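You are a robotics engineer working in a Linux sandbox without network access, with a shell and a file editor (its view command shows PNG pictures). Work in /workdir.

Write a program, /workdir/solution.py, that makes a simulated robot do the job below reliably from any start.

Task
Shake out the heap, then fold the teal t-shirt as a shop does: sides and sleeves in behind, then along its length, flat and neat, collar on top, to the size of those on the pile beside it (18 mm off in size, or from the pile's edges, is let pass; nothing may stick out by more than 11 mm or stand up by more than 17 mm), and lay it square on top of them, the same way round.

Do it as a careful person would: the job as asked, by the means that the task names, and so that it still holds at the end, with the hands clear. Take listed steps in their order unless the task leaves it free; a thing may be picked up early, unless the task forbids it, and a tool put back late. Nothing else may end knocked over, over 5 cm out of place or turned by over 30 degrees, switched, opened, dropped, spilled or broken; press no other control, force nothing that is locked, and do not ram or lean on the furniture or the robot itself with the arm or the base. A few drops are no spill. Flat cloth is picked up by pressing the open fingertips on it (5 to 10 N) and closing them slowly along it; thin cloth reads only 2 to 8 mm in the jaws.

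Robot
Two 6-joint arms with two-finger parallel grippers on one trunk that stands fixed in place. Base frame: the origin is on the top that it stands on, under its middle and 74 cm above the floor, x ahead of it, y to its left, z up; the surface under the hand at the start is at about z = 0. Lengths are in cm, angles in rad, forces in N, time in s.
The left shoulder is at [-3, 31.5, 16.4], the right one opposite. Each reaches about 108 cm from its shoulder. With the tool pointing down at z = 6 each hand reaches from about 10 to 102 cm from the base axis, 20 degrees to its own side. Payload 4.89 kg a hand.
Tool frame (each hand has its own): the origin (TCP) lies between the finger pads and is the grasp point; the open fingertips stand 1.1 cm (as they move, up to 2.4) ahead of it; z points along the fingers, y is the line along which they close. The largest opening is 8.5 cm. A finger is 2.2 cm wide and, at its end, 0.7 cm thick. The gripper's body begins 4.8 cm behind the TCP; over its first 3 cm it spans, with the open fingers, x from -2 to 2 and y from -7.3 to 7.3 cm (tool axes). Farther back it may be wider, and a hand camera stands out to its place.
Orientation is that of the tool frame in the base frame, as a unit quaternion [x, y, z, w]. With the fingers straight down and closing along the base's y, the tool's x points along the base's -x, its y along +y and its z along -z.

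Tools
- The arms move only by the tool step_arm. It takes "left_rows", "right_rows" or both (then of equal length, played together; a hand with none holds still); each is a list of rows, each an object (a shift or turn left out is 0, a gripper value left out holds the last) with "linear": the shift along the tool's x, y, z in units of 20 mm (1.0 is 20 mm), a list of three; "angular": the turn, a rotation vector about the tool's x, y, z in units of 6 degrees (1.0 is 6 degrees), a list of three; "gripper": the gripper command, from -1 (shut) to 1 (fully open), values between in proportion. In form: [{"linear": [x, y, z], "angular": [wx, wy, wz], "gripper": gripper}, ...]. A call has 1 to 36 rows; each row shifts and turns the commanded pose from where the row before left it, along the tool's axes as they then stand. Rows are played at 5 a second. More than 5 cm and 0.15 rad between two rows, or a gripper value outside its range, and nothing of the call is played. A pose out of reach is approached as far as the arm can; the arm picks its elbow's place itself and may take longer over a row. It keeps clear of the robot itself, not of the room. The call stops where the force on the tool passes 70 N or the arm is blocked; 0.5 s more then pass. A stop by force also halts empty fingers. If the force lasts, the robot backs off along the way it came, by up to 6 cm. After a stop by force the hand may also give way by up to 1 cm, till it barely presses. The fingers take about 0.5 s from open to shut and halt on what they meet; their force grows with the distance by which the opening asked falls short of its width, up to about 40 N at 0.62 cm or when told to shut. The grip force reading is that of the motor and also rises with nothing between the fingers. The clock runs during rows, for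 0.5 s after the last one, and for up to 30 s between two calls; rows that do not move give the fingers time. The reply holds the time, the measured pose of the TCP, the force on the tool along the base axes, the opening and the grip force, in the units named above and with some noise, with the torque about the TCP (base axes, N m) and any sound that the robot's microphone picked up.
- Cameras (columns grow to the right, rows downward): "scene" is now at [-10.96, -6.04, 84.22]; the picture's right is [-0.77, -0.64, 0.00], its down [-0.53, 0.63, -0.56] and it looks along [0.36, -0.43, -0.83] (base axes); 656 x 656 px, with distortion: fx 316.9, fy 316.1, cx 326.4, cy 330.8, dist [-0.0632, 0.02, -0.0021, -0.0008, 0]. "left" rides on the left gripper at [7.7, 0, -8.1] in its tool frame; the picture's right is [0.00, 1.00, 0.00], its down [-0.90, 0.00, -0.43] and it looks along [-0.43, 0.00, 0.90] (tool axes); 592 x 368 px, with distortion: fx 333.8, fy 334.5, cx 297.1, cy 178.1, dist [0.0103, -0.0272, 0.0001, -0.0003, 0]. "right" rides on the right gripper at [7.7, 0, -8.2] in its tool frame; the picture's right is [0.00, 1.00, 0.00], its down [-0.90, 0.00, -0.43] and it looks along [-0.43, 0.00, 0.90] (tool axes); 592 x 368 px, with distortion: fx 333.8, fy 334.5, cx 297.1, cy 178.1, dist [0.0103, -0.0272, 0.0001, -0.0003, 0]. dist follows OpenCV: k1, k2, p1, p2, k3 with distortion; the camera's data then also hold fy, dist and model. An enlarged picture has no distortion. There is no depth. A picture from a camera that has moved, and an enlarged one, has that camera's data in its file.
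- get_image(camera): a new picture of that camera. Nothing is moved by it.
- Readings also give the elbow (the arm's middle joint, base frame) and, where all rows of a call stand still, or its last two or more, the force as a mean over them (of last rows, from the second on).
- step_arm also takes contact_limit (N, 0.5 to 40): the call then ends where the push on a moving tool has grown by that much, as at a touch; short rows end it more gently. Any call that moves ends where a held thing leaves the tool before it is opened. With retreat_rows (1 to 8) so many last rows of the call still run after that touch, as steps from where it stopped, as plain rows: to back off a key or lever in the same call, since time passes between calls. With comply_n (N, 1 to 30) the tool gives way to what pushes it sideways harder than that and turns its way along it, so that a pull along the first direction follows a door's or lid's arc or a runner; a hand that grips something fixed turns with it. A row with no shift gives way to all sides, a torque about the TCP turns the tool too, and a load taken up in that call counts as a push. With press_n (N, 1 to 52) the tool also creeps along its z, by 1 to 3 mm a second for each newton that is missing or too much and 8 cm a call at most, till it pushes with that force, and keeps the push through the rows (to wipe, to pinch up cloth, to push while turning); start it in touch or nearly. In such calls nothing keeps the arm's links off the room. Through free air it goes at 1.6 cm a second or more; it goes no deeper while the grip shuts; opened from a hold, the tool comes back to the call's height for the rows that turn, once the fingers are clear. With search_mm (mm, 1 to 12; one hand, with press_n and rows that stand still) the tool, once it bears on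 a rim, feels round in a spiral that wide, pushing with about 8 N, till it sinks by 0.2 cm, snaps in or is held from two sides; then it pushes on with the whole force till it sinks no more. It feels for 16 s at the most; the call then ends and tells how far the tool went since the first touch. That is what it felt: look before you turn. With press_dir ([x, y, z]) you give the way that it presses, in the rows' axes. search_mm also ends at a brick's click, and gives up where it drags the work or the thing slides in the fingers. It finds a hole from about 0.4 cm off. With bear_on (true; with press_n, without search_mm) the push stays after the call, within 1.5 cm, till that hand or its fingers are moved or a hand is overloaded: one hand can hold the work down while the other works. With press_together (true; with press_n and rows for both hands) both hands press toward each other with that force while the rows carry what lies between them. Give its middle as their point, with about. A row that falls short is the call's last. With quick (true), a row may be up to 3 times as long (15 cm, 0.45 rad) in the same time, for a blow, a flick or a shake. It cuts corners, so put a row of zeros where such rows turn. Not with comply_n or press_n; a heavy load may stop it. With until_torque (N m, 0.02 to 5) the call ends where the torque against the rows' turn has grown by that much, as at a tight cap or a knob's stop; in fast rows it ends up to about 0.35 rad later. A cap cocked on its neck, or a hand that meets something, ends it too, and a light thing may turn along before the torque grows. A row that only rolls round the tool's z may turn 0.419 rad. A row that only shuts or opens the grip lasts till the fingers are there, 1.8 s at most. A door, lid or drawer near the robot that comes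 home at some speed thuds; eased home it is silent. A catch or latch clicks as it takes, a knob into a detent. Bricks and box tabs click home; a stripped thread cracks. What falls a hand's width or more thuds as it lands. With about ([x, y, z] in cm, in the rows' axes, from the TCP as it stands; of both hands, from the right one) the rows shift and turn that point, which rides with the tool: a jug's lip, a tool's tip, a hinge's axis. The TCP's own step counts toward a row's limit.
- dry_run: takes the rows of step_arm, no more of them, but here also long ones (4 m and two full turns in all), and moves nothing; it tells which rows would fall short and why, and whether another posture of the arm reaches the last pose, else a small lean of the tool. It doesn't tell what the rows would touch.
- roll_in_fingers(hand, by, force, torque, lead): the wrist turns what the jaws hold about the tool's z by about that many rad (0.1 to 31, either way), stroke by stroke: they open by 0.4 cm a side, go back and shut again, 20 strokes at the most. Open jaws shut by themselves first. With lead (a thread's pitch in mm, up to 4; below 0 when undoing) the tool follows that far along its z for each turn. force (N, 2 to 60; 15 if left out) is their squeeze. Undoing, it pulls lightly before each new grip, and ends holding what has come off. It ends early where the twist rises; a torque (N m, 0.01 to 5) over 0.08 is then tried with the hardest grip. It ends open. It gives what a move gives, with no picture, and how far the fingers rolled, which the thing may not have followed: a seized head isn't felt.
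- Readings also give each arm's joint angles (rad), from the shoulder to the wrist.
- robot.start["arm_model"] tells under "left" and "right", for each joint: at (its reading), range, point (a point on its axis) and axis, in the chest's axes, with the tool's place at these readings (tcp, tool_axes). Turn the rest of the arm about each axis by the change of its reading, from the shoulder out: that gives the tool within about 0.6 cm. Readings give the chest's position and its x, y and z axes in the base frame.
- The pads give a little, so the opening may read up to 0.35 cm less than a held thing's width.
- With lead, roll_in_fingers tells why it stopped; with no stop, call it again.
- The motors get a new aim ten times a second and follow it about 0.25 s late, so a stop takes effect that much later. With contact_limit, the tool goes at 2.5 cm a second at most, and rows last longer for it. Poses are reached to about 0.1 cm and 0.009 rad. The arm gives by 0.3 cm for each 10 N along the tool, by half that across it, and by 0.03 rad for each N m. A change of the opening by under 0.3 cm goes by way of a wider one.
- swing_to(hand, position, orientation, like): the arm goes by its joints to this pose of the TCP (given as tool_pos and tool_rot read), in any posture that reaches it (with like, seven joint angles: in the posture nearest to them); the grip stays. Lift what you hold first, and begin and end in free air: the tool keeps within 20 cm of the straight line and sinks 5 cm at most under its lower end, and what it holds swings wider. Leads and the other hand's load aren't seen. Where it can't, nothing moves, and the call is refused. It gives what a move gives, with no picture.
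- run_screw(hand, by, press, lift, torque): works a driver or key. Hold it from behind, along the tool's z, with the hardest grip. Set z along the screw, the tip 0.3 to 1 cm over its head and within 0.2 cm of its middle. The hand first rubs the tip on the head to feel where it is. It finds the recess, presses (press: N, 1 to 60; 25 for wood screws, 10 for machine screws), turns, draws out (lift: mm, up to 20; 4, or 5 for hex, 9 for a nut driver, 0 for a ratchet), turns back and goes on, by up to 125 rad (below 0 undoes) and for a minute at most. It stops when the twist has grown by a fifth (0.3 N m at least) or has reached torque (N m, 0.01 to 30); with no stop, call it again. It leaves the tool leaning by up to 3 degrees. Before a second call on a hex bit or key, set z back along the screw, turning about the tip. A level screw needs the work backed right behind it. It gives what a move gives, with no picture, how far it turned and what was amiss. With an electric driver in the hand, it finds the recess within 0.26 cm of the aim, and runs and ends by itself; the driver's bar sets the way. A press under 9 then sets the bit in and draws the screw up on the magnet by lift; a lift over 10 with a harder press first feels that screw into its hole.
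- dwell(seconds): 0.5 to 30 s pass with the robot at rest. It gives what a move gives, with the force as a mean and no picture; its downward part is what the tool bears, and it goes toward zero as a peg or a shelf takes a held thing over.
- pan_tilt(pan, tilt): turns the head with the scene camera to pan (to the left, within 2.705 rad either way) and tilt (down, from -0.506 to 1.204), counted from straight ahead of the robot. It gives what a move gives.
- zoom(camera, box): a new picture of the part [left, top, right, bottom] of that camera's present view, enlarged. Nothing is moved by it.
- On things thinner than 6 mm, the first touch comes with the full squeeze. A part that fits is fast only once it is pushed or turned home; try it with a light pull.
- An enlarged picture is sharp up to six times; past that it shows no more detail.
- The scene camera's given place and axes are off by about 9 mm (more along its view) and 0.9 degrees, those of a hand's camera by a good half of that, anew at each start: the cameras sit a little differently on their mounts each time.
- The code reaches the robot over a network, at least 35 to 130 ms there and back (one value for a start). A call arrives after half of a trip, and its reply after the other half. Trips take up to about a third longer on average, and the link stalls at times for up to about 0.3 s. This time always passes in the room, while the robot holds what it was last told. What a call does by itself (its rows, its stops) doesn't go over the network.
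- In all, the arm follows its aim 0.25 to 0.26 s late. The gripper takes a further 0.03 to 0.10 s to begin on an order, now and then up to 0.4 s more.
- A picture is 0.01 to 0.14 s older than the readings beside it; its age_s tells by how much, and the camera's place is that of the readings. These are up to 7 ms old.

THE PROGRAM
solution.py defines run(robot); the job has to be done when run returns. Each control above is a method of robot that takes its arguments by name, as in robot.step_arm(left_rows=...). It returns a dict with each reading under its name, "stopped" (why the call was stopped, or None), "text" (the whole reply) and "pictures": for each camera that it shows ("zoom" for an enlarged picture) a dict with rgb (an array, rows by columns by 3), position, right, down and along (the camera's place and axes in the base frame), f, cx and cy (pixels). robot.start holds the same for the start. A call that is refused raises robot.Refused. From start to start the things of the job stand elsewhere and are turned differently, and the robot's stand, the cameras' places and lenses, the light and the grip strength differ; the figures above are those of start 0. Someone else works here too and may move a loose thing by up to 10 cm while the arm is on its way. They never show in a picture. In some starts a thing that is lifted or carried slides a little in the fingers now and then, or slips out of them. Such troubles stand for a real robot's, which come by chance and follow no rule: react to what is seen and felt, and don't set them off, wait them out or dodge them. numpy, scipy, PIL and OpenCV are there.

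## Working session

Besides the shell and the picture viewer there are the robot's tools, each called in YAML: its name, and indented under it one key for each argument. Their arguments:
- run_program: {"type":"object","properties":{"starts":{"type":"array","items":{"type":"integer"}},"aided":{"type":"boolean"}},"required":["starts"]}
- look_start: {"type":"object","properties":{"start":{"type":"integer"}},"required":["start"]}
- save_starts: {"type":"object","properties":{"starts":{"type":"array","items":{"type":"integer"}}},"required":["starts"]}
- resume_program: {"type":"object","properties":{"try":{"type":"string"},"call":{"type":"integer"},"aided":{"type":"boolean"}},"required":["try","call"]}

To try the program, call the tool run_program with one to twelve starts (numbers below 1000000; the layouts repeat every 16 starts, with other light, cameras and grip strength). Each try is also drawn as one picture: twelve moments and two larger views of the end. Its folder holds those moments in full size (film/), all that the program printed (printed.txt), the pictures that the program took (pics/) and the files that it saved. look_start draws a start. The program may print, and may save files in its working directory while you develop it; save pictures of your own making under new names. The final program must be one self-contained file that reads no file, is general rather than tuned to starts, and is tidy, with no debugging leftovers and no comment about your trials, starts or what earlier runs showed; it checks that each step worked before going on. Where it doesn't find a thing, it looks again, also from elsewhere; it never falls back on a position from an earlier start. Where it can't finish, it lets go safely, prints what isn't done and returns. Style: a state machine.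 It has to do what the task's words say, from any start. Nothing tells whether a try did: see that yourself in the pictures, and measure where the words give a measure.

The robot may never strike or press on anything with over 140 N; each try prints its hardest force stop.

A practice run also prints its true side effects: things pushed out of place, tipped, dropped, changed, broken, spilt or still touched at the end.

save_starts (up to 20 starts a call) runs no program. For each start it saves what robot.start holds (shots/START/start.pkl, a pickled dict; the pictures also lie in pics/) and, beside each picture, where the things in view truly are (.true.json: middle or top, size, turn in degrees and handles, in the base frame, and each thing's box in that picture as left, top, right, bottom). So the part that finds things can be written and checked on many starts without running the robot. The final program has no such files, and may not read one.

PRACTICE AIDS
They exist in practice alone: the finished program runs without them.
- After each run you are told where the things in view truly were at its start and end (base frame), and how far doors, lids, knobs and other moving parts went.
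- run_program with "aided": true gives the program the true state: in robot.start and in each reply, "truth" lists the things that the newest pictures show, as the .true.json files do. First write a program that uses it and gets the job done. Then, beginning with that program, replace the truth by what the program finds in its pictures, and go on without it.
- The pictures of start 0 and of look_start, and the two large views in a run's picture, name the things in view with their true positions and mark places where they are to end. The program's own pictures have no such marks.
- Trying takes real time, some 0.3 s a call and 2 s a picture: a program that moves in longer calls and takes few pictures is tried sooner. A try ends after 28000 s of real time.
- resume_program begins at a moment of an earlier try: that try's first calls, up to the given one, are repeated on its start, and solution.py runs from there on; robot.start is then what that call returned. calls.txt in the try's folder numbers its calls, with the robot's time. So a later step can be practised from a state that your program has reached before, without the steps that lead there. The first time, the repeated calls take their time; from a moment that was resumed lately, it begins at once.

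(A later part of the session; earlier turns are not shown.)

```bash
cd /workdir; cat dev/p2_skill.py
```

```text
# -------------------------------------------------------------------- skills

Grip = namedtuple("Grip", "xy out yaw bite lean", defaults=[(0, 0)])
PARK = {h: pose((46, SIDE[h] * 20), 42) for h in HANDS}
ASIDE = {h: pose((50, SIDE[h] * 30), 30) for h in HANDS}
GAP = 1.0
PILE_HEIGHT = 4.1


class Worker(Arms):
    """The moves that the job is made of."""

    def __init__(self, robot):
        super().__init__(robot)
        self.holding = set()
        self.misses = 0

    def leaning(self, hand, xy, z, yaw, radius=26, least=0):
        """A pose tipped about the jaws' line far enough to keep the wrist off its own base."""
        away = xy - self.base[hand]
        d = toward(yaw) * (1 if least or toward(yaw) @ away >= 0 else -1)
        tilt = next((t for t in range(least, 40) if np.linalg.norm(away + WRIST * np.sin(np.radians(t)) * d) >= radius), 40)
        return pose(xy, z, yaw, d * tilt)

    def hovering(self, grips, z):
        return {h: self.with_room(h, self.leaning(h, np.minimum(g.xy, (self.wall - 9, 99)), z, g.yaw), 24)
                for h, g in grips.items()}

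    def can_pinch(self, grips):
        """Whether the hands get at these grips, with some room to spare toward the other arm."""
        low = {h: self.leaning(h, g.xy - g.out + 2.5 * unit(self.base[OTHER[h]] - g.xy), 2, g.yaw) for h, g in grips.items()}
        for hand, grip in grips.items():
            own, other, mast = (np.linalg.norm(grip.xy - xy) for xy in (self.base[hand], self.base[OTHER[hand]], X))
            if own > 86 or other < 19 or mast < 10 or np.linalg.norm(low[hand][4:]) > 22 or grip.xy[0] > self.wall - 6:
                return False
        return self.reachable(self.hovering(grips, 14), low)

    def bite(self, least):
        """How far in from the edge to pinch: farther after each pinch that caught nothing."""
        return least + 0.7 * min(self.misses, 2)

    def grip_for(self, hand, xy, out, bite=2.6, later=0.0):
        """A grip across the edge, with the yaw that leaves the wrist and its camera most room, also for a later turn."""
        def cost(yaw):
            camera = xy - 10 * toward(yaw)
            cramped = (camera[0] > self.wall - 3 or np.linalg.norm(camera - (1, 0)) < 9
                       or min(np.linalg.norm(camera - base) for base in self.base.values()) < 21)
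            now = abs(self.bearing(hand, xy) - yaw)
            then = abs(self.bearing(hand, (36, SIDE[hand] * 16)) - yaw - later)
            return max(now, then) + 80 * cramped + 200 * (now > 168)

        return Grip(xy, out, min(jaw_yaw(out, 0) + np.array([-180, 0, 180]), key=cost), self.bite(bite))

    def park(self, places=PARK):
        low = [h for h in places if self.at[h][2] < 14]
        if low:
            self.fast({h: shifted(self.at[h], z=18 - self.at[h][2]) for h in low})
        self.fast(places, every(places, OPEN)).go()

    def with_room(self, hand, place, radius):
        """The pose swung about the point below it, by as little as gives the wrist and the elbow room."""
        d = self.roomward(hand, place[:2])
        for more in range(0, 41, 2):
            swung = shifted(place, place[2] * np.radians(more) * d, lean=more * d)
            wrist = swung[:2] + WRIST * np.sin(np.radians(swung[4:]))
            if np.linalg.norm(wrist - self.base[hand]) > radius and self.wall_lean(hand, swung)[0] <= 0:
                break
        return swung

    def picture_from_above(self, hand, xy, yaw, tilt, height=30):
        d = toward(yaw)
        self.fast({hand: self.with_room(hand, pose(xy + 2 * d, height, yaw, tilt * d), 32)}, {hand: OPEN}).go()
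        return self.picture(hand)

    def aim(self, hand, shirt, xy, z):
        """The shift that brings the known outline near xy onto what the hand's camera sees."""
        plan = Plan.around(xy, 13, 0.15)
        seen = see_shirt(self.picture(hand), plan, z)
        known = shirt.edge[np.linalg.norm(shirt.edge - xy, axis=1) < 7.5]
        if seen is None or plan.sample(seen.outside, xy[None])[0] > 5:
            raise Setback("the shirt is not under the hand")
        if len(known) < 10:
            return 0 * X
        shifts = Plan.around((0, 0), 4, 0.2).xy.reshape(-1, 2)
        misfit = np.minimum(abs(plan.sample(seen.outside, known[::2] + shifts[:, None])), 1.2).mean(1)
        best = (misfit + 0.01 * np.linalg.norm(shifts, axis=1)).argmin()
        note("aim", hand, shifts[best], misfit[best])
        if misfit[best] > 0.7:
            raise Setback("the shirt has moved")
        return shifts[best]

    def locate(self, grips, shirt, level=0.0, thickness=0.4, hover=14):
        """Brings the hands over their grips and tells where their own cameras see these."""
        self.fast(self.hovering(grips, level + hover), every(grips, OPEN)).go()
        return {h: g.xy + self.aim(h, shirt, g.xy, level + thickness) for h, g in grips.items()}

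    def pinch(self, grips, shirt, level=0.0, thickness=0.4, hover=14, press=7):
        """One finger presses on the cloth a bite from its edge, the other sweeps the edge up to it."""
        hands = list(grips)
        edges = self.locate(grips, shirt, level, thickness, hover)
        widths = {h: g.bite + GAP for h, g in grips.items()}
        for z, step in ((level + 3.5, 4.5), (level + min(thickness, 1.0) - 0.1, 2)):
            self.to({h: shifted(self.leaning(h, edges[h] + (GAP - widths[h] / 2) * g.out, z, g.yaw), lean=g.lean)
                     for h, g in grips.items()}, widths, step)
        self.go()
        self.by(hands, rows=1 + press // 5)
        self.by(hands, {h: (0.3 - widths[h]) / 2 * g.out for h, g in grips.items()}, grip=every(hands, 0), rows=2)
        self.holding.update(hands)
        self.by(hands).go(press_n=press)
        weak = [h for h in hands if self.reading[h + "_grip_force"] < 15]
        if weak:
            self.by(hands, z=0.2, grip={h: self.reading[h + "_opening"] + 0.35 for h in weak})
            self.by(hands, z=0.2, grip=every(weak, 0), rows=2).go()
        self.misses += 1
        self.check_hold()
        self.misses = 0
        return edges

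    def check_hold(self):
        for hand in self.holding:
            if self.reading[hand + "_opening"] < 0.1:
                raise Setback("the %s hand holds nothing" % hand)

    def release(self, ahead, comb=3.5):
        """Opens, then strokes the pinched edge flat with the inner finger before lifting off."""
        hands = list(ahead)
        self.go()
        self.check_hold()
        self.holding.difference_update(hands)
        self.by(hands, {h: 1.5 * ahead[h] for h in hands}, grip=every(hands, (0.6, 3.0)), rows=3).wait()
        ends = {h: self.at[h][:2] + comb * ahead[h] for h in hands}
        strokes = {h: np.clip(ends[h], (7.3, -99), (self.wall - 5.3, 99)) - self.at[h][:2] for h in hands}
        self.by(hands, strokes, rows=2).by(hands, z=8).go()

    def shake(self, hands, amplitude):
        for _ in range(2):
            self.by(hands, z=-amplitude, step=15).wait().by(hands, z=amplitude, step=15).wait()
        self.wait().go()
        self.check_hold()

    def arc(self, ends, heights, rows, lean=0 * X):
        """Queues the path on which pinched cloth turns over a fold without dragging what lies flat."""
        starts = {h: self.at[h].copy() for h in ends}
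        for s in np.linspace(0, 1, rows + 1)[1:]:
            goals = {}
            for hand, start in starts.items():
                way = ends[hand] - start[:2]
                rise = 0.39 * np.linalg.norm(way) * abs(np.sin(np.pi * s)) ** 1.2
                goals[hand] = pose(start[:2] + way * (0.7 * s + 0.15 * (1 - np.cos(np.pi * s))),
                                   start[2] + (heights[hand] - start[2]) * s + rise, start[3], lean * s)
            self.to(goals, step=15)

    def pair(self):
        """Middle of the two hands, the turn of their line from the y axis, and their distance."""
        left, right = (self.at[h][:2] for h in HANDS)
        return (left + right) / 2, nearest(heading(left - right) - 90, 0), np.linalg.norm(left - right)

    def both(self, middle, z, turn=0.0, width=None, lean=(0, 0), yaws=None, step=10.0):
        """Queues a move of both hands as a pair; their yaws go along with their line unless given."""
        middle0, turn0, width0 = self.pair()
        starts = {h: self.at[h].copy() for h in HANDS}
        width = width or width0
        parts = max(1, int(np.ceil(abs(turn - turn0) / 18)))
        for s in np.linspace(0, 1, parts + 1)[1:]:
            half = toward(90 + turn0 + (turn - turn0) * s) * (width0 + (width - width0) * s) / 2
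            goals = {}
            for hand, start in starts.items():
                end = pose((0, 0), z, yaws[hand] if yaws else start[3] + turn - turn0, lean)
                goal = start + (end - start) * s
                goal[:2] = middle0 + (middle - middle0) * s + SIDE[hand] * half
                bearing = self.bearing(hand, goal[:2])
                goal[3] = np.clip(goal[3], bearing - 165, bearing + 165)
                goals[hand] = goal
            self.to(goals, step=step, turn=0.33)
        return self

    def on_tips(self, hand, xy, height, yaw, radius, least):
        """A leaning pose in which the lowest edges of the open fingertips are at this place."""
        place = self.leaning(hand, xy, 0, yaw, radius, least)
        tilt = np.radians(np.linalg.norm(place[4:]))
        return shifted(place, (1.1 * np.cos(tilt) - 1.3 * np.sin(tilt)) * toward(yaw),
                       height + 1.1 * np.sin(tilt) - 1.3 * np.cos(tilt))

    def drag(self, hand, pile, path, d):
        """Slides the pile along a path of (centre, heading), pressing on it toward d of its middle."""
        def over(centre, angle, height):
            yaw = heading(d) + angle - heading(pile.axis)
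            place = self.on_tips(hand, centre + 5.5 * toward(yaw), height, yaw, 33, 15)
            return shifted(place, z=0.014 * np.linalg.norm(place[4:]))  # a leaning arm gives less

        def height():
            return self.at[hand][2] - over(pile.centre, heading(pile.axis), 0)[2]

        self.fast({hand: over(pile.centre, heading(pile.axis), PILE_HEIGHT + 2.3)}, {hand: OPEN}).go()
        self.by([hand], z=-5.5, step=1).go(contact_limit=5)
        if height() < PILE_HEIGHT - 2.5:
            raise Setback("the pile is not under the hand")
        self.by([hand], rows=9).go(press_n=31)
        pressed = height() - 0.05
        for step in (0.2, 0.4, 0.8, 1.3):
            self.by([hand], step * unit(path[0][0] - pile.centre))
        for centre, angle in path:
            self.to({hand: over(centre, angle, pressed)}, step=2.2, turn=0.06)
        self.go()
        with suppress(Setback):
            self.by([hand], z=4, grip={hand: OPEN}).go()
        self.by([hand], z=PILE_HEIGHT + 6 - height()).go()

    def push(self, hand, start, end, angles):
        """Pushes with both open fingertips just over the table, so that they bear on the pile's lowest shirt."""
        def tips(xy, yaw, height):
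            return self.on_tips(hand, xy, height, yaw, 27, 19)

        behind = start + 2.5 * toward(angles[0])
        self.fast({hand: tips(behind, angles[0], 16)}, {hand: OPEN - 0.5}).to({hand: tips(behind, angles[0], 0.8)}).go()
        self.by([hand], z=-1.6, step=0.3).go(contact_limit=3)
        height = self.at[hand][2] - tips(behind, angles[0], 0)[2] + 0.15
        note("push height", height)
        self.to({hand: tips(behind, angles[0], height)}).to({hand: tips(start, angles[0], height)}, step=1.3)
        parts = max(1, int(np.linalg.norm(end - start) / 3.6))
        for s in np.linspace(0, 1, parts + 1)[1:]:
            self.to({hand: tips(start + (end - start) * s, angles[0] + (angles[1] - angles[0]) * s, height)}, step=2.4)
        self.by([hand]).go()
        self.by([hand], 2 * toward(angles[1]), grip={hand: OPEN}).by([hand], z=14).go()

    def tuck_in(self, pile, station, room):
        """Pats both sides of what lies on the pile in to the pile's edges, starting from that much room."""
        def beside(gap, z):
            return {h: pose(pile.centre + station * pile.axis + SIDE[h] * (pile.width / 2 + 1.1 + gap) * left_of(pile.axis),
                            z, heading(pile.axis) - 90 * SIDE[h]) for h in HANDS}

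        self.fast(beside(room, 13), every(HANDS, 7.0)).to(beside(room, 1.4)).go()
        self.to(beside(0.1, 1.4), step=0.5).go(contact_limit=4)
        self.to(beside(1.5, 1.4), step=1).to(beside(1.5, 14)).go()

    def let_go(self, level):
        """Lowers whatever the hands still hold onto the table, opens them and lifts them clear."""
        self.rows = []
        self.at = {h: self.unloaded(h) for h in HANDS}
        loaded = [h for h in self.holding if self.reading[h + "_opening"] >= 0.1 and self.at[h][2] > level + 8]
        self.holding.clear()
        if len(loaded) == 2:
            self.both(np.array([38, 0]), self.at["left"][2], step=8).both(np.array([38, 0]), level + 5, step=8).go()
        elif loaded:
            self.to({h: pose(np.clip(self.at[h][:2], (30, -20), (self.wall - 14, 24)), level + 5, self.at[h][3])
                     for h in loaded}, step=8, turn=0.3).go()
        with suppress(Setback):
            self.to(grip=every(HANDS, 4.0), rows=3).by(HANDS, z=6).go()
        for hand in HANDS:
            with suppress(Setback):
                self.park({hand: PARK[hand]})
        self.park()
```

```bash
cd /workdir; cat dev/p3_job.py
```

```text
# ------------------------------------------------------------- state machine

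TABLE = Plan((2, -48), (70, 48), 0.25)
ROOM = Plan((-25, -100), (70, 100), 0.5)
OVERVIEW = (130, 150, 530, 480)
HANG_VIEW = (130, 20, 530, 420)
PILE_RIM = 0.4
SPANS = {"hem": 31.4, "cuff": 51.3, "side": 35.3}
MOST_IN_A_ROW = {"hem": 2, "cuff": 1, "side": 2}
MOST_VISITS = {"survey": 4, "pick_up": 16, "shake_out": 36, "take_far_corner": 36, "spread": 45, "inspect": 90,
               "smooth_shoulders": 24, "stack": 6, "return_pile": 6, "recover": 25}


class Job:
    """Each state is a method that does one step, checks it and returns the next state."""

    def __init__(self, robot):
        self.worker = Worker(robot)
        self.random = np.random.default_rng(1)
        self.visits = Counter()
        self.resume = self.survey
        self.home = self.pile = self.pile_hand = None
        self.pile_moved = self.stacked = False
        self.holder, self.by_corner, self.span = None, False, None
        self.hangs = []
        self.shirt = self.centre = self.axis = None
        self.rehangs = self.smoothings = 0
        self.fault = None

    def run(self):
        state = self.survey
        while state:
            name = state.__name__
            self.visits[name] += 1
            if self.visits[name] > MOST_VISITS.get(name, 12):
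                state = self.give_up
            print("%.0f s: %s" % (self.worker.reading["time_s"], state.__name__))
            try:
                state = state()
            except (Setback, self.worker.robot.Refused) as setback:
                print("  setback:", setback)
                state = self.recover

    # ---- looking

    def overview(self, z=0.5):
        shirt = see_shirt(self.worker.picture("scene", OVERVIEW), TABLE, z)
        if shirt is None:
            raise Setback("the shirt is not in front of the robot")
        return shirt

    def side_view(self, hand):
        self.worker.fast({hand: pose((43, SIDE[hand] * 26), 42, 90 * SIDE[hand], (0, -18 * SIDE[hand]))}).go()
        return self.worker.picture(hand)

    def views(self):
        """Pictures of the whole table, taken one at a time for as long as more are asked for."""
        yield self.worker.picture("scene")
        for hand in reversed(HANDS):
            yield self.side_view(hand)
        for pan in (-0.9, 0.9):
            self.worker.call("pan_tilt", pan=pan, tilt=1.0)
            picture = self.worker.picture("scene")
            self.worker.call("pan_tilt", pan=0.0, tilt=1.1)
            yield picture

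    def find(self, what, see, z):
        for picture in self.views():
            patch = see(picture, ROOM, z)
            if patch:
                return patch.centre
        raise Setback("the %s is nowhere to be seen" % what)

    def inward(self, hand, xy):
        """The way to lean over a place: ahead, or also inward where it lies close inside the arm's base."""
        away = xy - self.worker.base[hand]
        return -45 * SIDE[hand] if away[1] * SIDE[hand] < -12 and away[0] < 14 else 0

    def close_look(self, what, see, hand, xy, z):
        for _ in range(4):
            room = min(82, self.worker.side_wall[hand] - 17)
            place = np.clip(xy, (-4, -room), (self.worker.wall - 16, room))
            picture = self.worker.picture_from_above(hand, place, self.inward(hand, place), 20)
            patch = see(picture, Plan.around(xy, 30, 0.15), z)
            if patch is None:
                xy = self.find(what, see, z)
            elif np.linalg.norm(patch.centre - xy) > 2.5:
                xy = patch.centre
            else:
                return patch
        raise Setback("no clear view of the " + what)

    def look_at_pile(self, xy):
        z = PILE_HEIGHT - 1
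        pile = Box.fit(self.close_look("pile", see_pile, self.pile_hand, xy, z), X).grown(PILE_RIM)
        print("  pile:", pile)
        if self.pile_moved and abs(pile.width - self.home.width) + abs(pile.length - self.home.length) > 4:
            raise Setback("the pile is partly covered")
        self.pile = pile
        if not self.pile_moved:
            self.home = pile

    def measure(self, see, xy, z):
        """A rectangle as the mean of two opposite views, in which the camera's own errors cancel."""
        pictures = [self.worker.picture_from_above(self.pile_hand, xy, yaw, 13, 36) for yaw in (-90, 90)]
        patches = [see(picture, Plan.around(xy, 22, 0.12), z) for picture in pictures]
        if None in patches:
            raise Setback("the pile is not where it was put")
        boxes = [Box.fit(patch, X) for patch in patches]
        collar = np.mean([collar_score(picture, box, z + 1) for picture, box in zip(pictures, boxes)])
        return Box.mean(boxes), collar, patches

    # ---- where the pile goes

    def lane(self):
        """The y along which the pile slides to and from its home, clear of the arm's base."""
        base = self.worker.base[self.pile_hand][1]
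        offset = self.home.centre[1] - base
        return base + np.sign(offset) * max(abs(offset), self.pile.width / 2 + 10.2)

    def lane_end(self):
        return min(38.0, self.worker.wall - 27)

    def free_span(self):
        """The stretch of y in front of the robot that the pile leaves free."""
        span = [-34.0, 34.0]
        if self.pile_moved:
            side = SIDE[self.pile_hand]
            span[side > 0] = side * min(34.0, (side * self.pile.corners()[:, 1]).min())
        return span

    def pile_in_the_way(self):
        return (SIDE[self.pile_hand] * self.pile.corners()[:, 1]).min() < 25

    def slide_pile(self, goal):
        hand, pile = self.pile_hand, self.pile
        mouth = np.array([self.lane_end() - 2, self.lane()])
        path = []
        if pile.centre[0] < mouth[0] - 4:
            swing = np.sign(mouth[1] - self.worker.base[hand][1]) * 0.35 * pile.length * abs(pile.axis[1])
            path += [(np.array([pile.centre[0] + 7, mouth[1] + swing]), 0.7 * heading(pile.axis)), (mouth, 0.0)]
        if goal[0] < mouth[0] - 4:
            path += [(mouth, 0.0), (np.array([goal[0] + 6, mouth[1]]), 0.0)]
        self.pile_moved = True
        self.worker.drag(hand, pile, path + [(goal, 0.0)], toward(self.inward(hand, self.home.centre)))
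        self.pile = pile.moved(goal, X)

    # ---- states: getting ready

    def survey(self):
        worker = self.worker
        worker.call("pan_tilt", pan=0.0, tilt=1.1)
        worker.park()
        worker.wall = 45 + np.mean([table_end(worker.picture(h), np.array([45, SIDE[h] * 20]), X, 35) for h in HANDS])
        xy = self.find("pile", see_pile, PILE_HEIGHT)
        self.pile_hand = "left" if xy[1] > 0 else "right"
        side = SIDE[self.pile_hand]
        end = 40 + table_end(self.side_view(self.pile_hand), np.array([43, side * 40]), side * Y, 60)
        worker.side_wall[self.pile_hand] = end
        print("  table ends at x %.1f and y %.1f" % (worker.wall, side * end))
        self.look_at_pile(xy)
        self.resume = self.inspect
        return self.clear_table if self.pile_in_the_way() else self.pick_up

    def clear_table(self):
        """Slides the pile out of the space that the folding needs."""
        side = SIDE[self.pile_hand]
        if self.pile_moved:
            with suppress(Setback):
                self.look_at_pile(self.pile.centre)
        y = side * min(max(side * self.lane(), 42), self.worker.side_wall[self.pile_hand] - self.pile.width / 2 - 2.6)
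        self.slide_pile(np.array([self.lane_end() + 5, y]))
        self.look_at_pile(self.pile.centre)
        return self.pick_up if not self.visits["pick_up"] else self.inspect

    # ---- states: from a heap to a flat shirt

    def take_one(self, shirt, spots, bite, **options):
        """Pinches the first of the spots that a hand can get at, the free or nearer hand first."""
        worker = self.worker
        for xy, out in spots:
            for hand in sorted(set(HANDS) - worker.holding, key=lambda h: -SIDE[h] * xy[1]):
                away = xy - worker.base[hand]
                across = left_of(unit(away))
                grip = worker.grip_for(hand, xy, out if np.linalg.norm(away) > 26 else across * np.sign(across @ out), bite)
                off_pile = self.pile.beyond(xy)
                if not -1.5 < off_pile < bite + 1 and worker.can_pinch({hand: grip}):
                    worker.pinch({hand: grip}, shirt, PILE_HEIGHT * (off_pile < 0), **options)
                    return hand
        raise Setback("no corner of the shirt is in reach")

    def pick_up(self):
        """Takes the heap by the sharpest corner that sticks out of it."""
        worker = self.worker
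        worker.park()
        xy = self.find("shirt", see_shirt, 4.0)
        hand = "left" if xy[1] > 0 else "right"
        worker.park({OTHER[hand]: ASIDE[OTHER[hand]], hand: PARK[hand]})
        shirt = self.close_look("shirt", see_shirt, hand, xy, 2.0)
        doubt = 0.04 * (self.visits["pick_up"] - 1)
        corners = sorted(shirt.corners(), key=lambda c: c[2] + doubt * self.random.normal())
        spots = [c[:2] for c in corners] + [(shirt.points[self.pile.beyond(shirt.points).argmin()], X)]
        self.holder = self.take_one(shirt, spots, 4.0, thickness=2.0, hover=20)
        self.by_corner = False
        return self.shake_out

    def shake_out(self):
        """Shakes the shirt in one hand and draws it out along the table, so that its lowest corner lies farthest."""
        worker, hand = self.worker, self.holder
        side, lean = SIDE[hand], (0, 55 * SIDE[hand])
        ends = np.clip(np.add(self.free_span(), (8, -8)), -24, 24)
        start, end = ends[::side]
        worker.by([hand], z=9).fast({hand: pose((38, worker.at[hand][1]), 26), OTHER[hand]: ASIDE[OTHER[hand]]})
        worker.fast({hand: pose((38, ends.mean() - 6 * side), 72, 0, lean)})
        worker.shake([hand], 14)
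        worker.fast({hand: pose((35, start), 61, 0, lean)}).to({hand: pose((36, end), 2.5)}, step=9, turn=0.3).go()
        worker.check_hold()
        if self.pile_in_the_way():
            worker.release({hand: side * Y}, 2)
            worker.park()
            return self.clear_table
        return self.take_far_corner

    def take_far_corner(self):
        """The free hand takes the far corner. Two true corners are spread; else the shirt hangs by the new one."""
        worker, first = self.worker, self.holder
        shirt = self.overview()
        away = heading(-SIDE[first] * Y) + self.random.uniform(-20, 20)
        self.holder = self.take_one(shirt, [shirt.tip(toward(away + more)) for more in (0, 40, -40)], 3.0)
        if self.by_corner:
            self.hangs.append("corners")
            self.span = 60.0
            return self.spread
        worker.release({first: SIDE[first] * Y}, 2)
        self.by_corner = True
        return self.shake_out

    def spread(self):
        """Pulls the shirt taut between the hands, shakes it and lays it down."""
        worker, span = self.worker, self.span
        self.smoothings = 0
        _, turn, apart = worker.pair()
        low, high = self.free_span()
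        margin = min(span, 56) / 2 + 5.5
        middle = np.array([36, np.clip(0, low + margin, high - margin) if self.pile_moved else 0])
        height = 57 if span < 45 else 49
        yaws = {h: 90 * round((worker.at[h][3] - turn) / 90) for h in HANDS}
        worker.by(HANDS, z=9).both(middle, height, width=min(span - 5, apart - 1), yaws=yaws).go()
        worker.both(middle, height, width=span + 5, step=0.5).go(contact_limit=2.5)
        worker.check_hold()
        width = worker.pair()[2] - 1
        worker.both(middle, height, width=width).shake(HANDS, 12)
        drop = np.interp(width, (40, 50, 60), (47.5, 38, 33))
        by_hem = self.hangs[-1] == "hem" and width < 38
        picture = worker.picture("scene", HANG_VIEW)
        front = colours(picture["rgb"], picture["cast"])[1].sum() > 40
        note("spread", self.hangs[-1], "width", width, "front", front)
        if by_hem and front and width > 29:
            self.lay_across(drop)
            return self.change_hands
        self.lay_ahead(middle[1], width, drop, by_hem)
        return self.inspect

    def lay_ahead(self, y, width, drop, by_hem):
        """Lets the lower edge touch down near the robot, then lays the rest away from it."""
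        worker = self.worker
        far = min(60, worker.wall - 9) if by_hem else min(19 + drop, 56, worker.wall - 10)
        near = max(far - drop - 2, 9.5 + 0.3 * max(width - 33, 0))
        worker.both((near, y), drop + 3, lean=(28, 0), step=4.8).wait().both((near, y), drop, lean=(28, 0))
        worker.both((far, y), 1.2, lean=(-12, 0), step=6)
        if by_hem:
            worker.release(every(HANDS, X))
        else:
            worker.release({h: X if abs(nearest(worker.at[h][3], 0, 180)) > 45 else SIDE[h] * Y for h in HANDS}, 2)
        worker.park()

    def lay_across(self, drop):
        worker = self.worker
        x = min(36, worker.wall - 26.5)
        worker.both((x, 7), drop + 3, -90, lean=(0, -12), step=9).wait(2).both((x, 7), drop, -90, lean=(0, -12))
        worker.both((x, 17), drop - 11, -90, lean=(0, -26), step=6)
        worker.both((x, -16), 1.2, -90, lean=(0, 22), step=6)
        worker.release(every(HANDS, -Y), 2.5)
        worker.park()

    def change_hands(self):
        """The hem lies crosswise; taken with the hands exchanged, the shirt hangs with its back to the robot."""
        shirt = self.overview()
        hem = hem_handles(shirt, -Y)
        self.hangs.append("across")
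        if hem and self.take_pair(shirt, "hem", *sorted(hem, key=lambda spot: spot[0][0])):
            return self.spread
        return self.inspect

    def inspect(self):
        """Sees how the shirt lies, and either starts folding or chooses where to take it next."""
        self.resume = self.inspect
        shirt = see_shirt(self.worker.picture("scene", OVERVIEW), TABLE)
        if shirt is None or shirt.shown < 0.75 or shirt.area < 550:
            return self.pick_up
        if self.pile_in_the_way():
            return self.clear_table if self.pile.beyond(shirt.points).min() > 1 else self.pick_up
        (flat_misfit, flat), (misfit, lie) = fit_lies(shirt)
        print("  misfit flat %.2f, folded once %.2f" % (flat_misfit, misfit))
        if flat_misfit < 1.35 and self.right_way_round(shirt, flat):
            if self.creasing() < (0.5 + 0.2 * min(self.rehangs, 4) if self.smoothings else 0):
                return self.fold_first_side
            if self.smoothings < 2:
                return self.smooth_shoulders
            self.rehangs += 1
        if flat_misfit < 0.7:
            misfit, lie = flat_misfit, flat
        pairs = handle_pairs(shirt, lie if misfit < 0.7 else None, flat if flat_misfit < 1.25 else None)
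        for name, *pair in pairs:
            if all(pair) and self.hangs[-MOST_IN_A_ROW[name]:] != [name] * MOST_IN_A_ROW[name]:
                left, right = sorted(pair, key=lambda spot: -spot[0][1])
< truncated lines 319-335 >
...rm(left[0] - right[0])
        grips = {h: worker.grip_for(h, *spot, later=turn) for h, spot in zip(HANDS, (left, right))}
        if abs(turn) > 115 or apart < 18 or self.pile.beyond(np.array([left[0], right[0]])).min() < 3:
            return False
        if not worker.can_pinch(grips):
            return False
        self.hangs.append(name)
        self.span = SPANS[name]
        worker.pinch(grips, shirt)
        return True

    def right_way_round(self, shirt, lie):
        """Whether the shirt lies face down in front of the robot, with the collar toward it."""
        self.shirt = shirt
        self.centre, self.axis = body_frame(shirt, lie)
        return (shirt.front is None and self.axis[0] < -0.95 and abs(self.centre[1]) < 5
                and self.centre[0] - HEM[1] < self.worker.wall - 4)

    def outward(self, hand):
        return -SIDE[hand] * left_of(self.axis)

    def creasing(self):
        """By how much the outline falls short of that of a smooth body with even shoulders."""
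        def extent(d, offset):
            return (self.shirt.reach(self.centre, d, offset) - self.centre) @ d

        axis, outs = self.axis, [self.outward(h) for h in HANDS]
        if min(((self.shirt.outline - self.centre) @ out).max() for out in outs) < 15.5:
            return np.inf
        sides = [extent(out, v * axis) for out in outs for v in (-20, -12, -4, 1)]
        hem = [extent(-axis, 14 * out) for out in outs]
        shoulders = [extent(axis, 8.3 * out) for out in outs]
        slopes = [extent(axis, 12 * out) - extent(axis, 16 * out) for out in outs]
        faults = [16.4 - min(sides), 22.9 - min(hem), 22 - min(shoulders), np.ptp(shoulders) - 1.3, max(slopes) - 2.3]
        note("flat", self.centre, axis, "faults", np.array(faults))
        return max(faults)

    def sleeve_spot(self, out):
        """The point on the outline to take a sleeve by, a little below the shoulder's end."""
        offsets = self.shirt.outline - self.centre
        along = (offsets @ self.axis)[(offsets @ (out + 0.3 * self.axis)).argmax()]
        return self.shirt.reach(self.centre, out, max(along - 1.8, 9) * self.axis)

    def smooth_shoulders(self):
        """Draws the sleeves apart on the table, which pulls the pleats out from between them."""
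        worker, outs, lean = self.worker, {h: self.outward(h) for h in HANDS}, (18, 0)
        self.smoothings += 1
        worker.pinch({h: Grip(self.sleeve_spot(out), out, jaw_yaw(out, 0), worker.bite(2.6)) for h, out in outs.items()},
                     self.shirt)
        middle, turn, apart = worker.pair()
        worker.both(middle, 2.2, turn, lean=lean).go()
        worker.both(middle, 2.2, turn, min(apart + 14, 52), lean, step=0.5).go(contact_limit=2.5)
        note("smoothed", apart, worker.pair()[2])
        worker.both(middle, 1.3, turn, worker.pair()[2] - 0.6, lean)
        worker.release(outs, 2)
        worker.park()
        return self.inspect

    # ---- states: folding

    def fold_line(self):
        """How far from the middle the sides are folded; a little is left for the folds to ease out."""
        return self.pile.width / 2 - 0.4

    def fold_side(self, hand, taper):
        """Folds in the side and sleeve by this hand, drawing the sleeve on until the fold is seen to be in place."""
        worker, shirt, centre, axis, other = self.worker, self.shirt, self.centre, self.axis, OTHER[hand]
        out, line, bite = self.outward(hand), self.fold_line(), worker.bite(2.5)
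        grips = {hand: Grip(shirt.reach(centre, out, -20 * axis), out, jaw_yaw(out, 0), bite),
                 other: Grip(self.sleeve_spot(out), out, jaw_yaw(out, 180 * SIDE[hand]), bite)}
        if min((g.xy - centre) @ out for g in grips.values()) < line + 3:
            self.resume = self.inspect
            raise Setback("the side does not lie open")
        edges = worker.pinch(grips, shirt)
        ends = {h: edges[h] + out * (bite - 2 * ((g.xy - centre) @ out - line - 0.3)) for h, g in grips.items()}
        ends[hand] -= 2 * taper * out
        worker.arc(ends, {hand: 1.2, other: 1.4 if hand == "right" else 2.2}, 10)
        worker.go()
        seen = self.overview(0.8).edge - centre
        fold = seen[(abs(seen @ axis - 14) < 6) & (seen @ out > line - 2)] @ out
        excess = np.percentile(fold, 60) - line if len(fold) > 6 else 0.0
        note("excess", excess, len(fold))
        worker.by([other], -out * np.clip(2 * excess - 0.5, 0, 5), step=2.5)
        worker.release(every(HANDS, -out))
        worker.fast({h: pose(worker.at[h][:2] + (12 * (h != hand), 12 * SIDE[h]), 28, g.yaw / 2) for h, g in grips.items()})
        worker.park()

    def fold_first_side(self):
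        self.fold_side("right", 0.2)
        return self.check_first_side

    def check_first_side(self):
        self.resume = self.inspect
        self.shirt, out = self.overview(0.8), self.outward("right")
        distance, slope, bulge = self.shirt.side(self.centre, out, self.axis, (-21, 19))
        off = distance - self.fold_line()
        print("  first fold %.1f from its line, slope %.3f, bulge %.1f" % (off, slope, bulge))
        if abs(off) > 1.5 or abs(slope) > 0.075 or bulge > 1.0:
            raise Setback("the first side is not folded cleanly")
        self.centre, self.axis = self.centre + out * off, unit(self.axis + slope * out)
        self.resume = self.check_first_side
        return self.fold_second_side

    def fold_second_side(self):
        self.fold_side("left", 0.4)
        return self.check_strip

    def check_strip(self):
        self.resume = self.inspect
        self.shirt = self.overview(0.8)
        strip = Box.fit(self.shirt, self.axis)
        print("  strip:", strip)
        if strip.length < 30:
            return self.check_piece
        if not -2.5 < strip.width - self.pile.width < 0.9 or strip.bulge > 1.4 or strip.length < 44:
            raise Setback("the sides are not folded cleanly")
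        self.resume = self.check_strip
        return self.fold_length

    def corner_spots(self, shirt, box, d, inset):
        """For each hand the point on a folded piece's end toward d that lies the inset from its side."""
        spots = {}
        for hand in HANDS:
            out = left_of(d) * np.sign(left_of(d)[1]) * SIDE[hand]
            side = (shirt.reach(box.centre, out, d * (box.length / 2 - 5.5)) - box.centre) @ out
            spots[hand] = shirt.reach(box.centre, d, out * (side - inset))
        return spots

    def fold_length(self):
        """Folds the hem up to the shoulders."""
        worker, shirt = self.worker, self.shirt
        strip = Box.fit(shirt, self.axis)
        axis, bite = strip.axis, worker.bite(2.6)
        hem, shoulders = ({h: Grip(xy, -axis, jaw_yaw(axis, -90 * SIDE[h]), bite)
                           for h, xy in self.corner_spots(shirt, strip, s * axis, 2.2).items()} for s in (-1, 1))
        ends = worker.locate(shoulders, shirt, thickness=0.6)
        worker.pinch(hem, shirt, thickness=0.6)
        start, end = worker.pair()[0], (ends["left"] + ends["right"]) / 2 - (bite - 2.0) * axis
        way = unit(end - start)
        mirrored = {h: worker.at[h][:2] + way * ((start + end - 2 * worker.at[h][:2]) @ way) for h in HANDS}
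        worker.arc(mirrored, every(HANDS, 2.4), 12, 16 * X)
        worker.release(every(HANDS, axis))
        worker.park()
        return self.check_piece

    def check_piece(self):
        self.folded_piece()
        self.resume = self.check_piece
        return self.fetch_pile

    def folded_piece(self):
        """Looks at the shirt folded on the table; one that is not of the pile's size must be spread again."""
        resume, self.resume = self.resume, self.inspect
        self.shirt = self.overview(1.3)
        piece = Box.fit(self.shirt, self.axis)
        print("  folded shirt:", piece)
        if not (-2.3 < piece.width - self.pile.width < 1.3 and -1.4 < piece.length - self.pile.length < 2.7 and piece.bulge < 1.4):
            raise Setback("the folded shirt is not neat")
        self.resume = resume
        return piece

    # ---- states: onto the pile

    def fetch_pile(self):
        """Slides the pile next to the folded shirt, where both hands reach it."""
        side = SIDE[self.pile_hand]
        beside = (side * self.shirt.outline[:, 1]).max() + 2.4 + self.pile.width / 2
        goal = np.array([self.lane_end(), side * beside])
        self.look_at_pile(self.pile.centre)
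        if np.linalg.norm(self.pile.centre - goal) > 2.5:
            self.slide_pile(goal)
        top, collar, _ = self.measure(see_pile, goal, PILE_HEIGHT - 1)
        self.pile = top.grown(PILE_RIM)
        print("  pile:", self.pile)
        note("collar", collar)
        self.worker.park()
        if collar < 0.8:
            print("  the pile's collar faces the robot, and the shirt cannot be turned over that way")
            return self.give_up
        if np.linalg.norm(self.pile.centre - goal) > 3.5 or self.pile.axis[0] < 0.97:
            raise Setback("the pile did not come along")
        return self.stack

    def stack(self):
        """Lifts the folded shirt by its fold and turns it over onto the pile, collar up."""
        worker, pile = self.worker, self.pile
        piece = self.folded_piece()
        axis, bite = piece.axis, worker.bite(3.2)
        grips = {h: Grip(xy, -axis, jaw_yaw(axis, -90 * SIDE[h]), bite)
                 for h, xy in self.corner_spots(self.shirt, piece, -axis, 2.4).items()}
        worker.pinch(grips, self.shirt, thickness=1.0, press=9)
        self.resume = self.inspect
        middle, turn, _ = worker.pair()
        held = np.mean([g.xy + bite * axis for g in grips.values()], 0) - piece.centre
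        drop = piece.length / 2 - held @ axis
        worker.both(middle + 0.35 * drop * axis, 0.6 * drop, turn, step=2.8)
        worker.both(middle + 0.6 * drop * axis, drop + 8, turn, step=4.5)
        turn = heading(pile.axis) - 0.5 * nearest(turn - heading(-axis), 0)
        goal = pile.centre + pile.axis * (bite + 0.7 - pile.length / 2) - left_of(pile.axis) * (held @ left_of(axis))
        start = goal + pile.axis * (drop + 4.5)
        lean = np.array([12, -8 * SIDE[self.pile_hand]])
        worker.both(start, drop + 8, turn, step=4.5).wait().go()
        worker.check_hold()
        worker.both(start, drop + 3, turn, step=4.5)
        for s in np.linspace(0, 1, 10)[1:]:
            worker.both(start + (goal - start) * s, PILE_HEIGHT + 1 + (drop - 2) * (1 - s ** 1.5), turn, lean=lean * s, step=8)
        worker.release(every(HANDS, -pile.axis), 2)
        worker.park()
        return self.check_stack

    def on_pile(self):
        """How the shirt lies on the pile: what is wrong with it, if anything, and how far it overhangs at the sides."""
        pile = self.pile
        top, collar, patches = self.measure(see_shirt, pile.centre, PILE_HEIGHT + 1.1)
        self.worker.park()
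        across = [(patch.outline - pile.centre) @ left_of(pile.axis) for patch in patches]
        overhang = np.mean([(a.max(), -a.min()) for a in across], 0) - pile.width / 2
        size = max(abs(top.width - pile.width), abs(top.length - pile.length))
        edges = max(abs(pile.beyond(top.corners())).max(), *overhang)
        print("  on the pile: %s; %.1f off in size, %.1f from the edges" % (top, size, edges))
        note("collar", collar, "overhang", overhang)
        face_up = any(patch.front is not None and (patch.front - top.centre) @ pile.axis < 0 for patch in patches)
        faults = {"does not lie collar up": not face_up, "is not of the pile's size": size > 1.8,
                  "does not lie square on the pile": edges > 1.8, "has an edge that sticks out": top.bulge > 1.1}
        return next((fault for fault, found in faults.items() if found), None), overhang.max()

    def check_stack(self):
        """Tucks in the sides where they have eased out; a shirt that is still not neat is folded anew."""
        self.fault, overhang = self.on_pile()
        if 0.6 < overhang < 4:
            self.worker.tuck_in(self.pile, 6.0, overhang + 1.2)
            self.fault, overhang = self.on_pile()
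        if self.fault and (self.visits["stack"] < 4 or overhang > 4):
            raise Setback("the shirt " + self.fault)
        self.stacked, self.resume = True, self.return_pile
        self.push_pile_home()
        return self.finish

    def push_pile_home(self):
        hand, pile, worker = self.pile_hand, self.pile, self.worker
        lane = self.lane()
        if abs(lane - pile.centre[1]) > 3.5:
            back = Y * np.sign(pile.centre[1] - lane)
            edge = pile.centre + 0.7 * X + back * pile.width / 2
            worker.push(hand, edge, edge + Y * (lane - pile.centre[1]), [heading(back)] * 2)
            self.locate_stack(np.array([pile.centre[0], lane]))
        pile = self.pile
        goal = np.array([self.home.centre[0] + 1.0, lane])
        if pile.centre[0] - goal[0] > 2:
            angles = [heading(pile.axis), np.clip(heading(self.home.axis), -8, 8) / 2]
            ends = [centre + (pile.length / 2 + 1.2) * toward(angle) for centre, angle in zip((pile.centre, goal), angles)]
            worker.push(hand, *ends, angles)
            self.locate_stack(goal)

    def locate_stack(self, xy):
        top = Box.fit(self.close_look("pile", see_shirt, self.pile_hand, xy, PILE_HEIGHT + 1.2), self.pile.axis)
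        print("  pile:", top)
        self.pile = self.pile.moved(top.centre, top.axis)

    def return_pile(self):
        self.locate_stack(self.pile.centre)
        self.push_pile_home()
        return self.finish

    def finish(self):
        if np.linalg.norm(self.pile.centre - self.home.centre) > 4:
            raise Setback("the pile is not back in its place")
        self.worker.by([self.pile_hand], 10 * X, 6).go()
        print("Not done: the shirt %s." % self.fault if self.fault else "Done: the folded shirt lies square on the pile.")

    # ---- states: when things go wrong

    def recover(self):
        self.worker.let_go(PILE_HEIGHT * self.pile_moved)
        if min(self.worker.reading[h + "_opening"] for h in HANDS) < OPEN / 2:
            print("  a gripper no longer opens")
            return self.give_up
        return self.resume if self.worker.misses < 3 or self.resume == self.survey else self.inspect

    def give_up(self):
        """Lets go, and puts the pile back if it can."""
        try:
            self.worker.let_go(PILE_HEIGHT * self.pile_moved)
            if self.pile_moved and not self.stacked:
                with suppress(Setback):
                    self.look_at_pile(self.pile.centre)
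                self.slide_pile(self.home.centre)
                self.worker.park()
        except (Setback, self.worker.robot.Refused) as setback:
            print("  setback:", setback)
        print("Not done: " + ("the pile is not back in its place." if self.stacked else "the shirt is not folded and on the pile."))


def run(robot):
    Job(robot).run()
```

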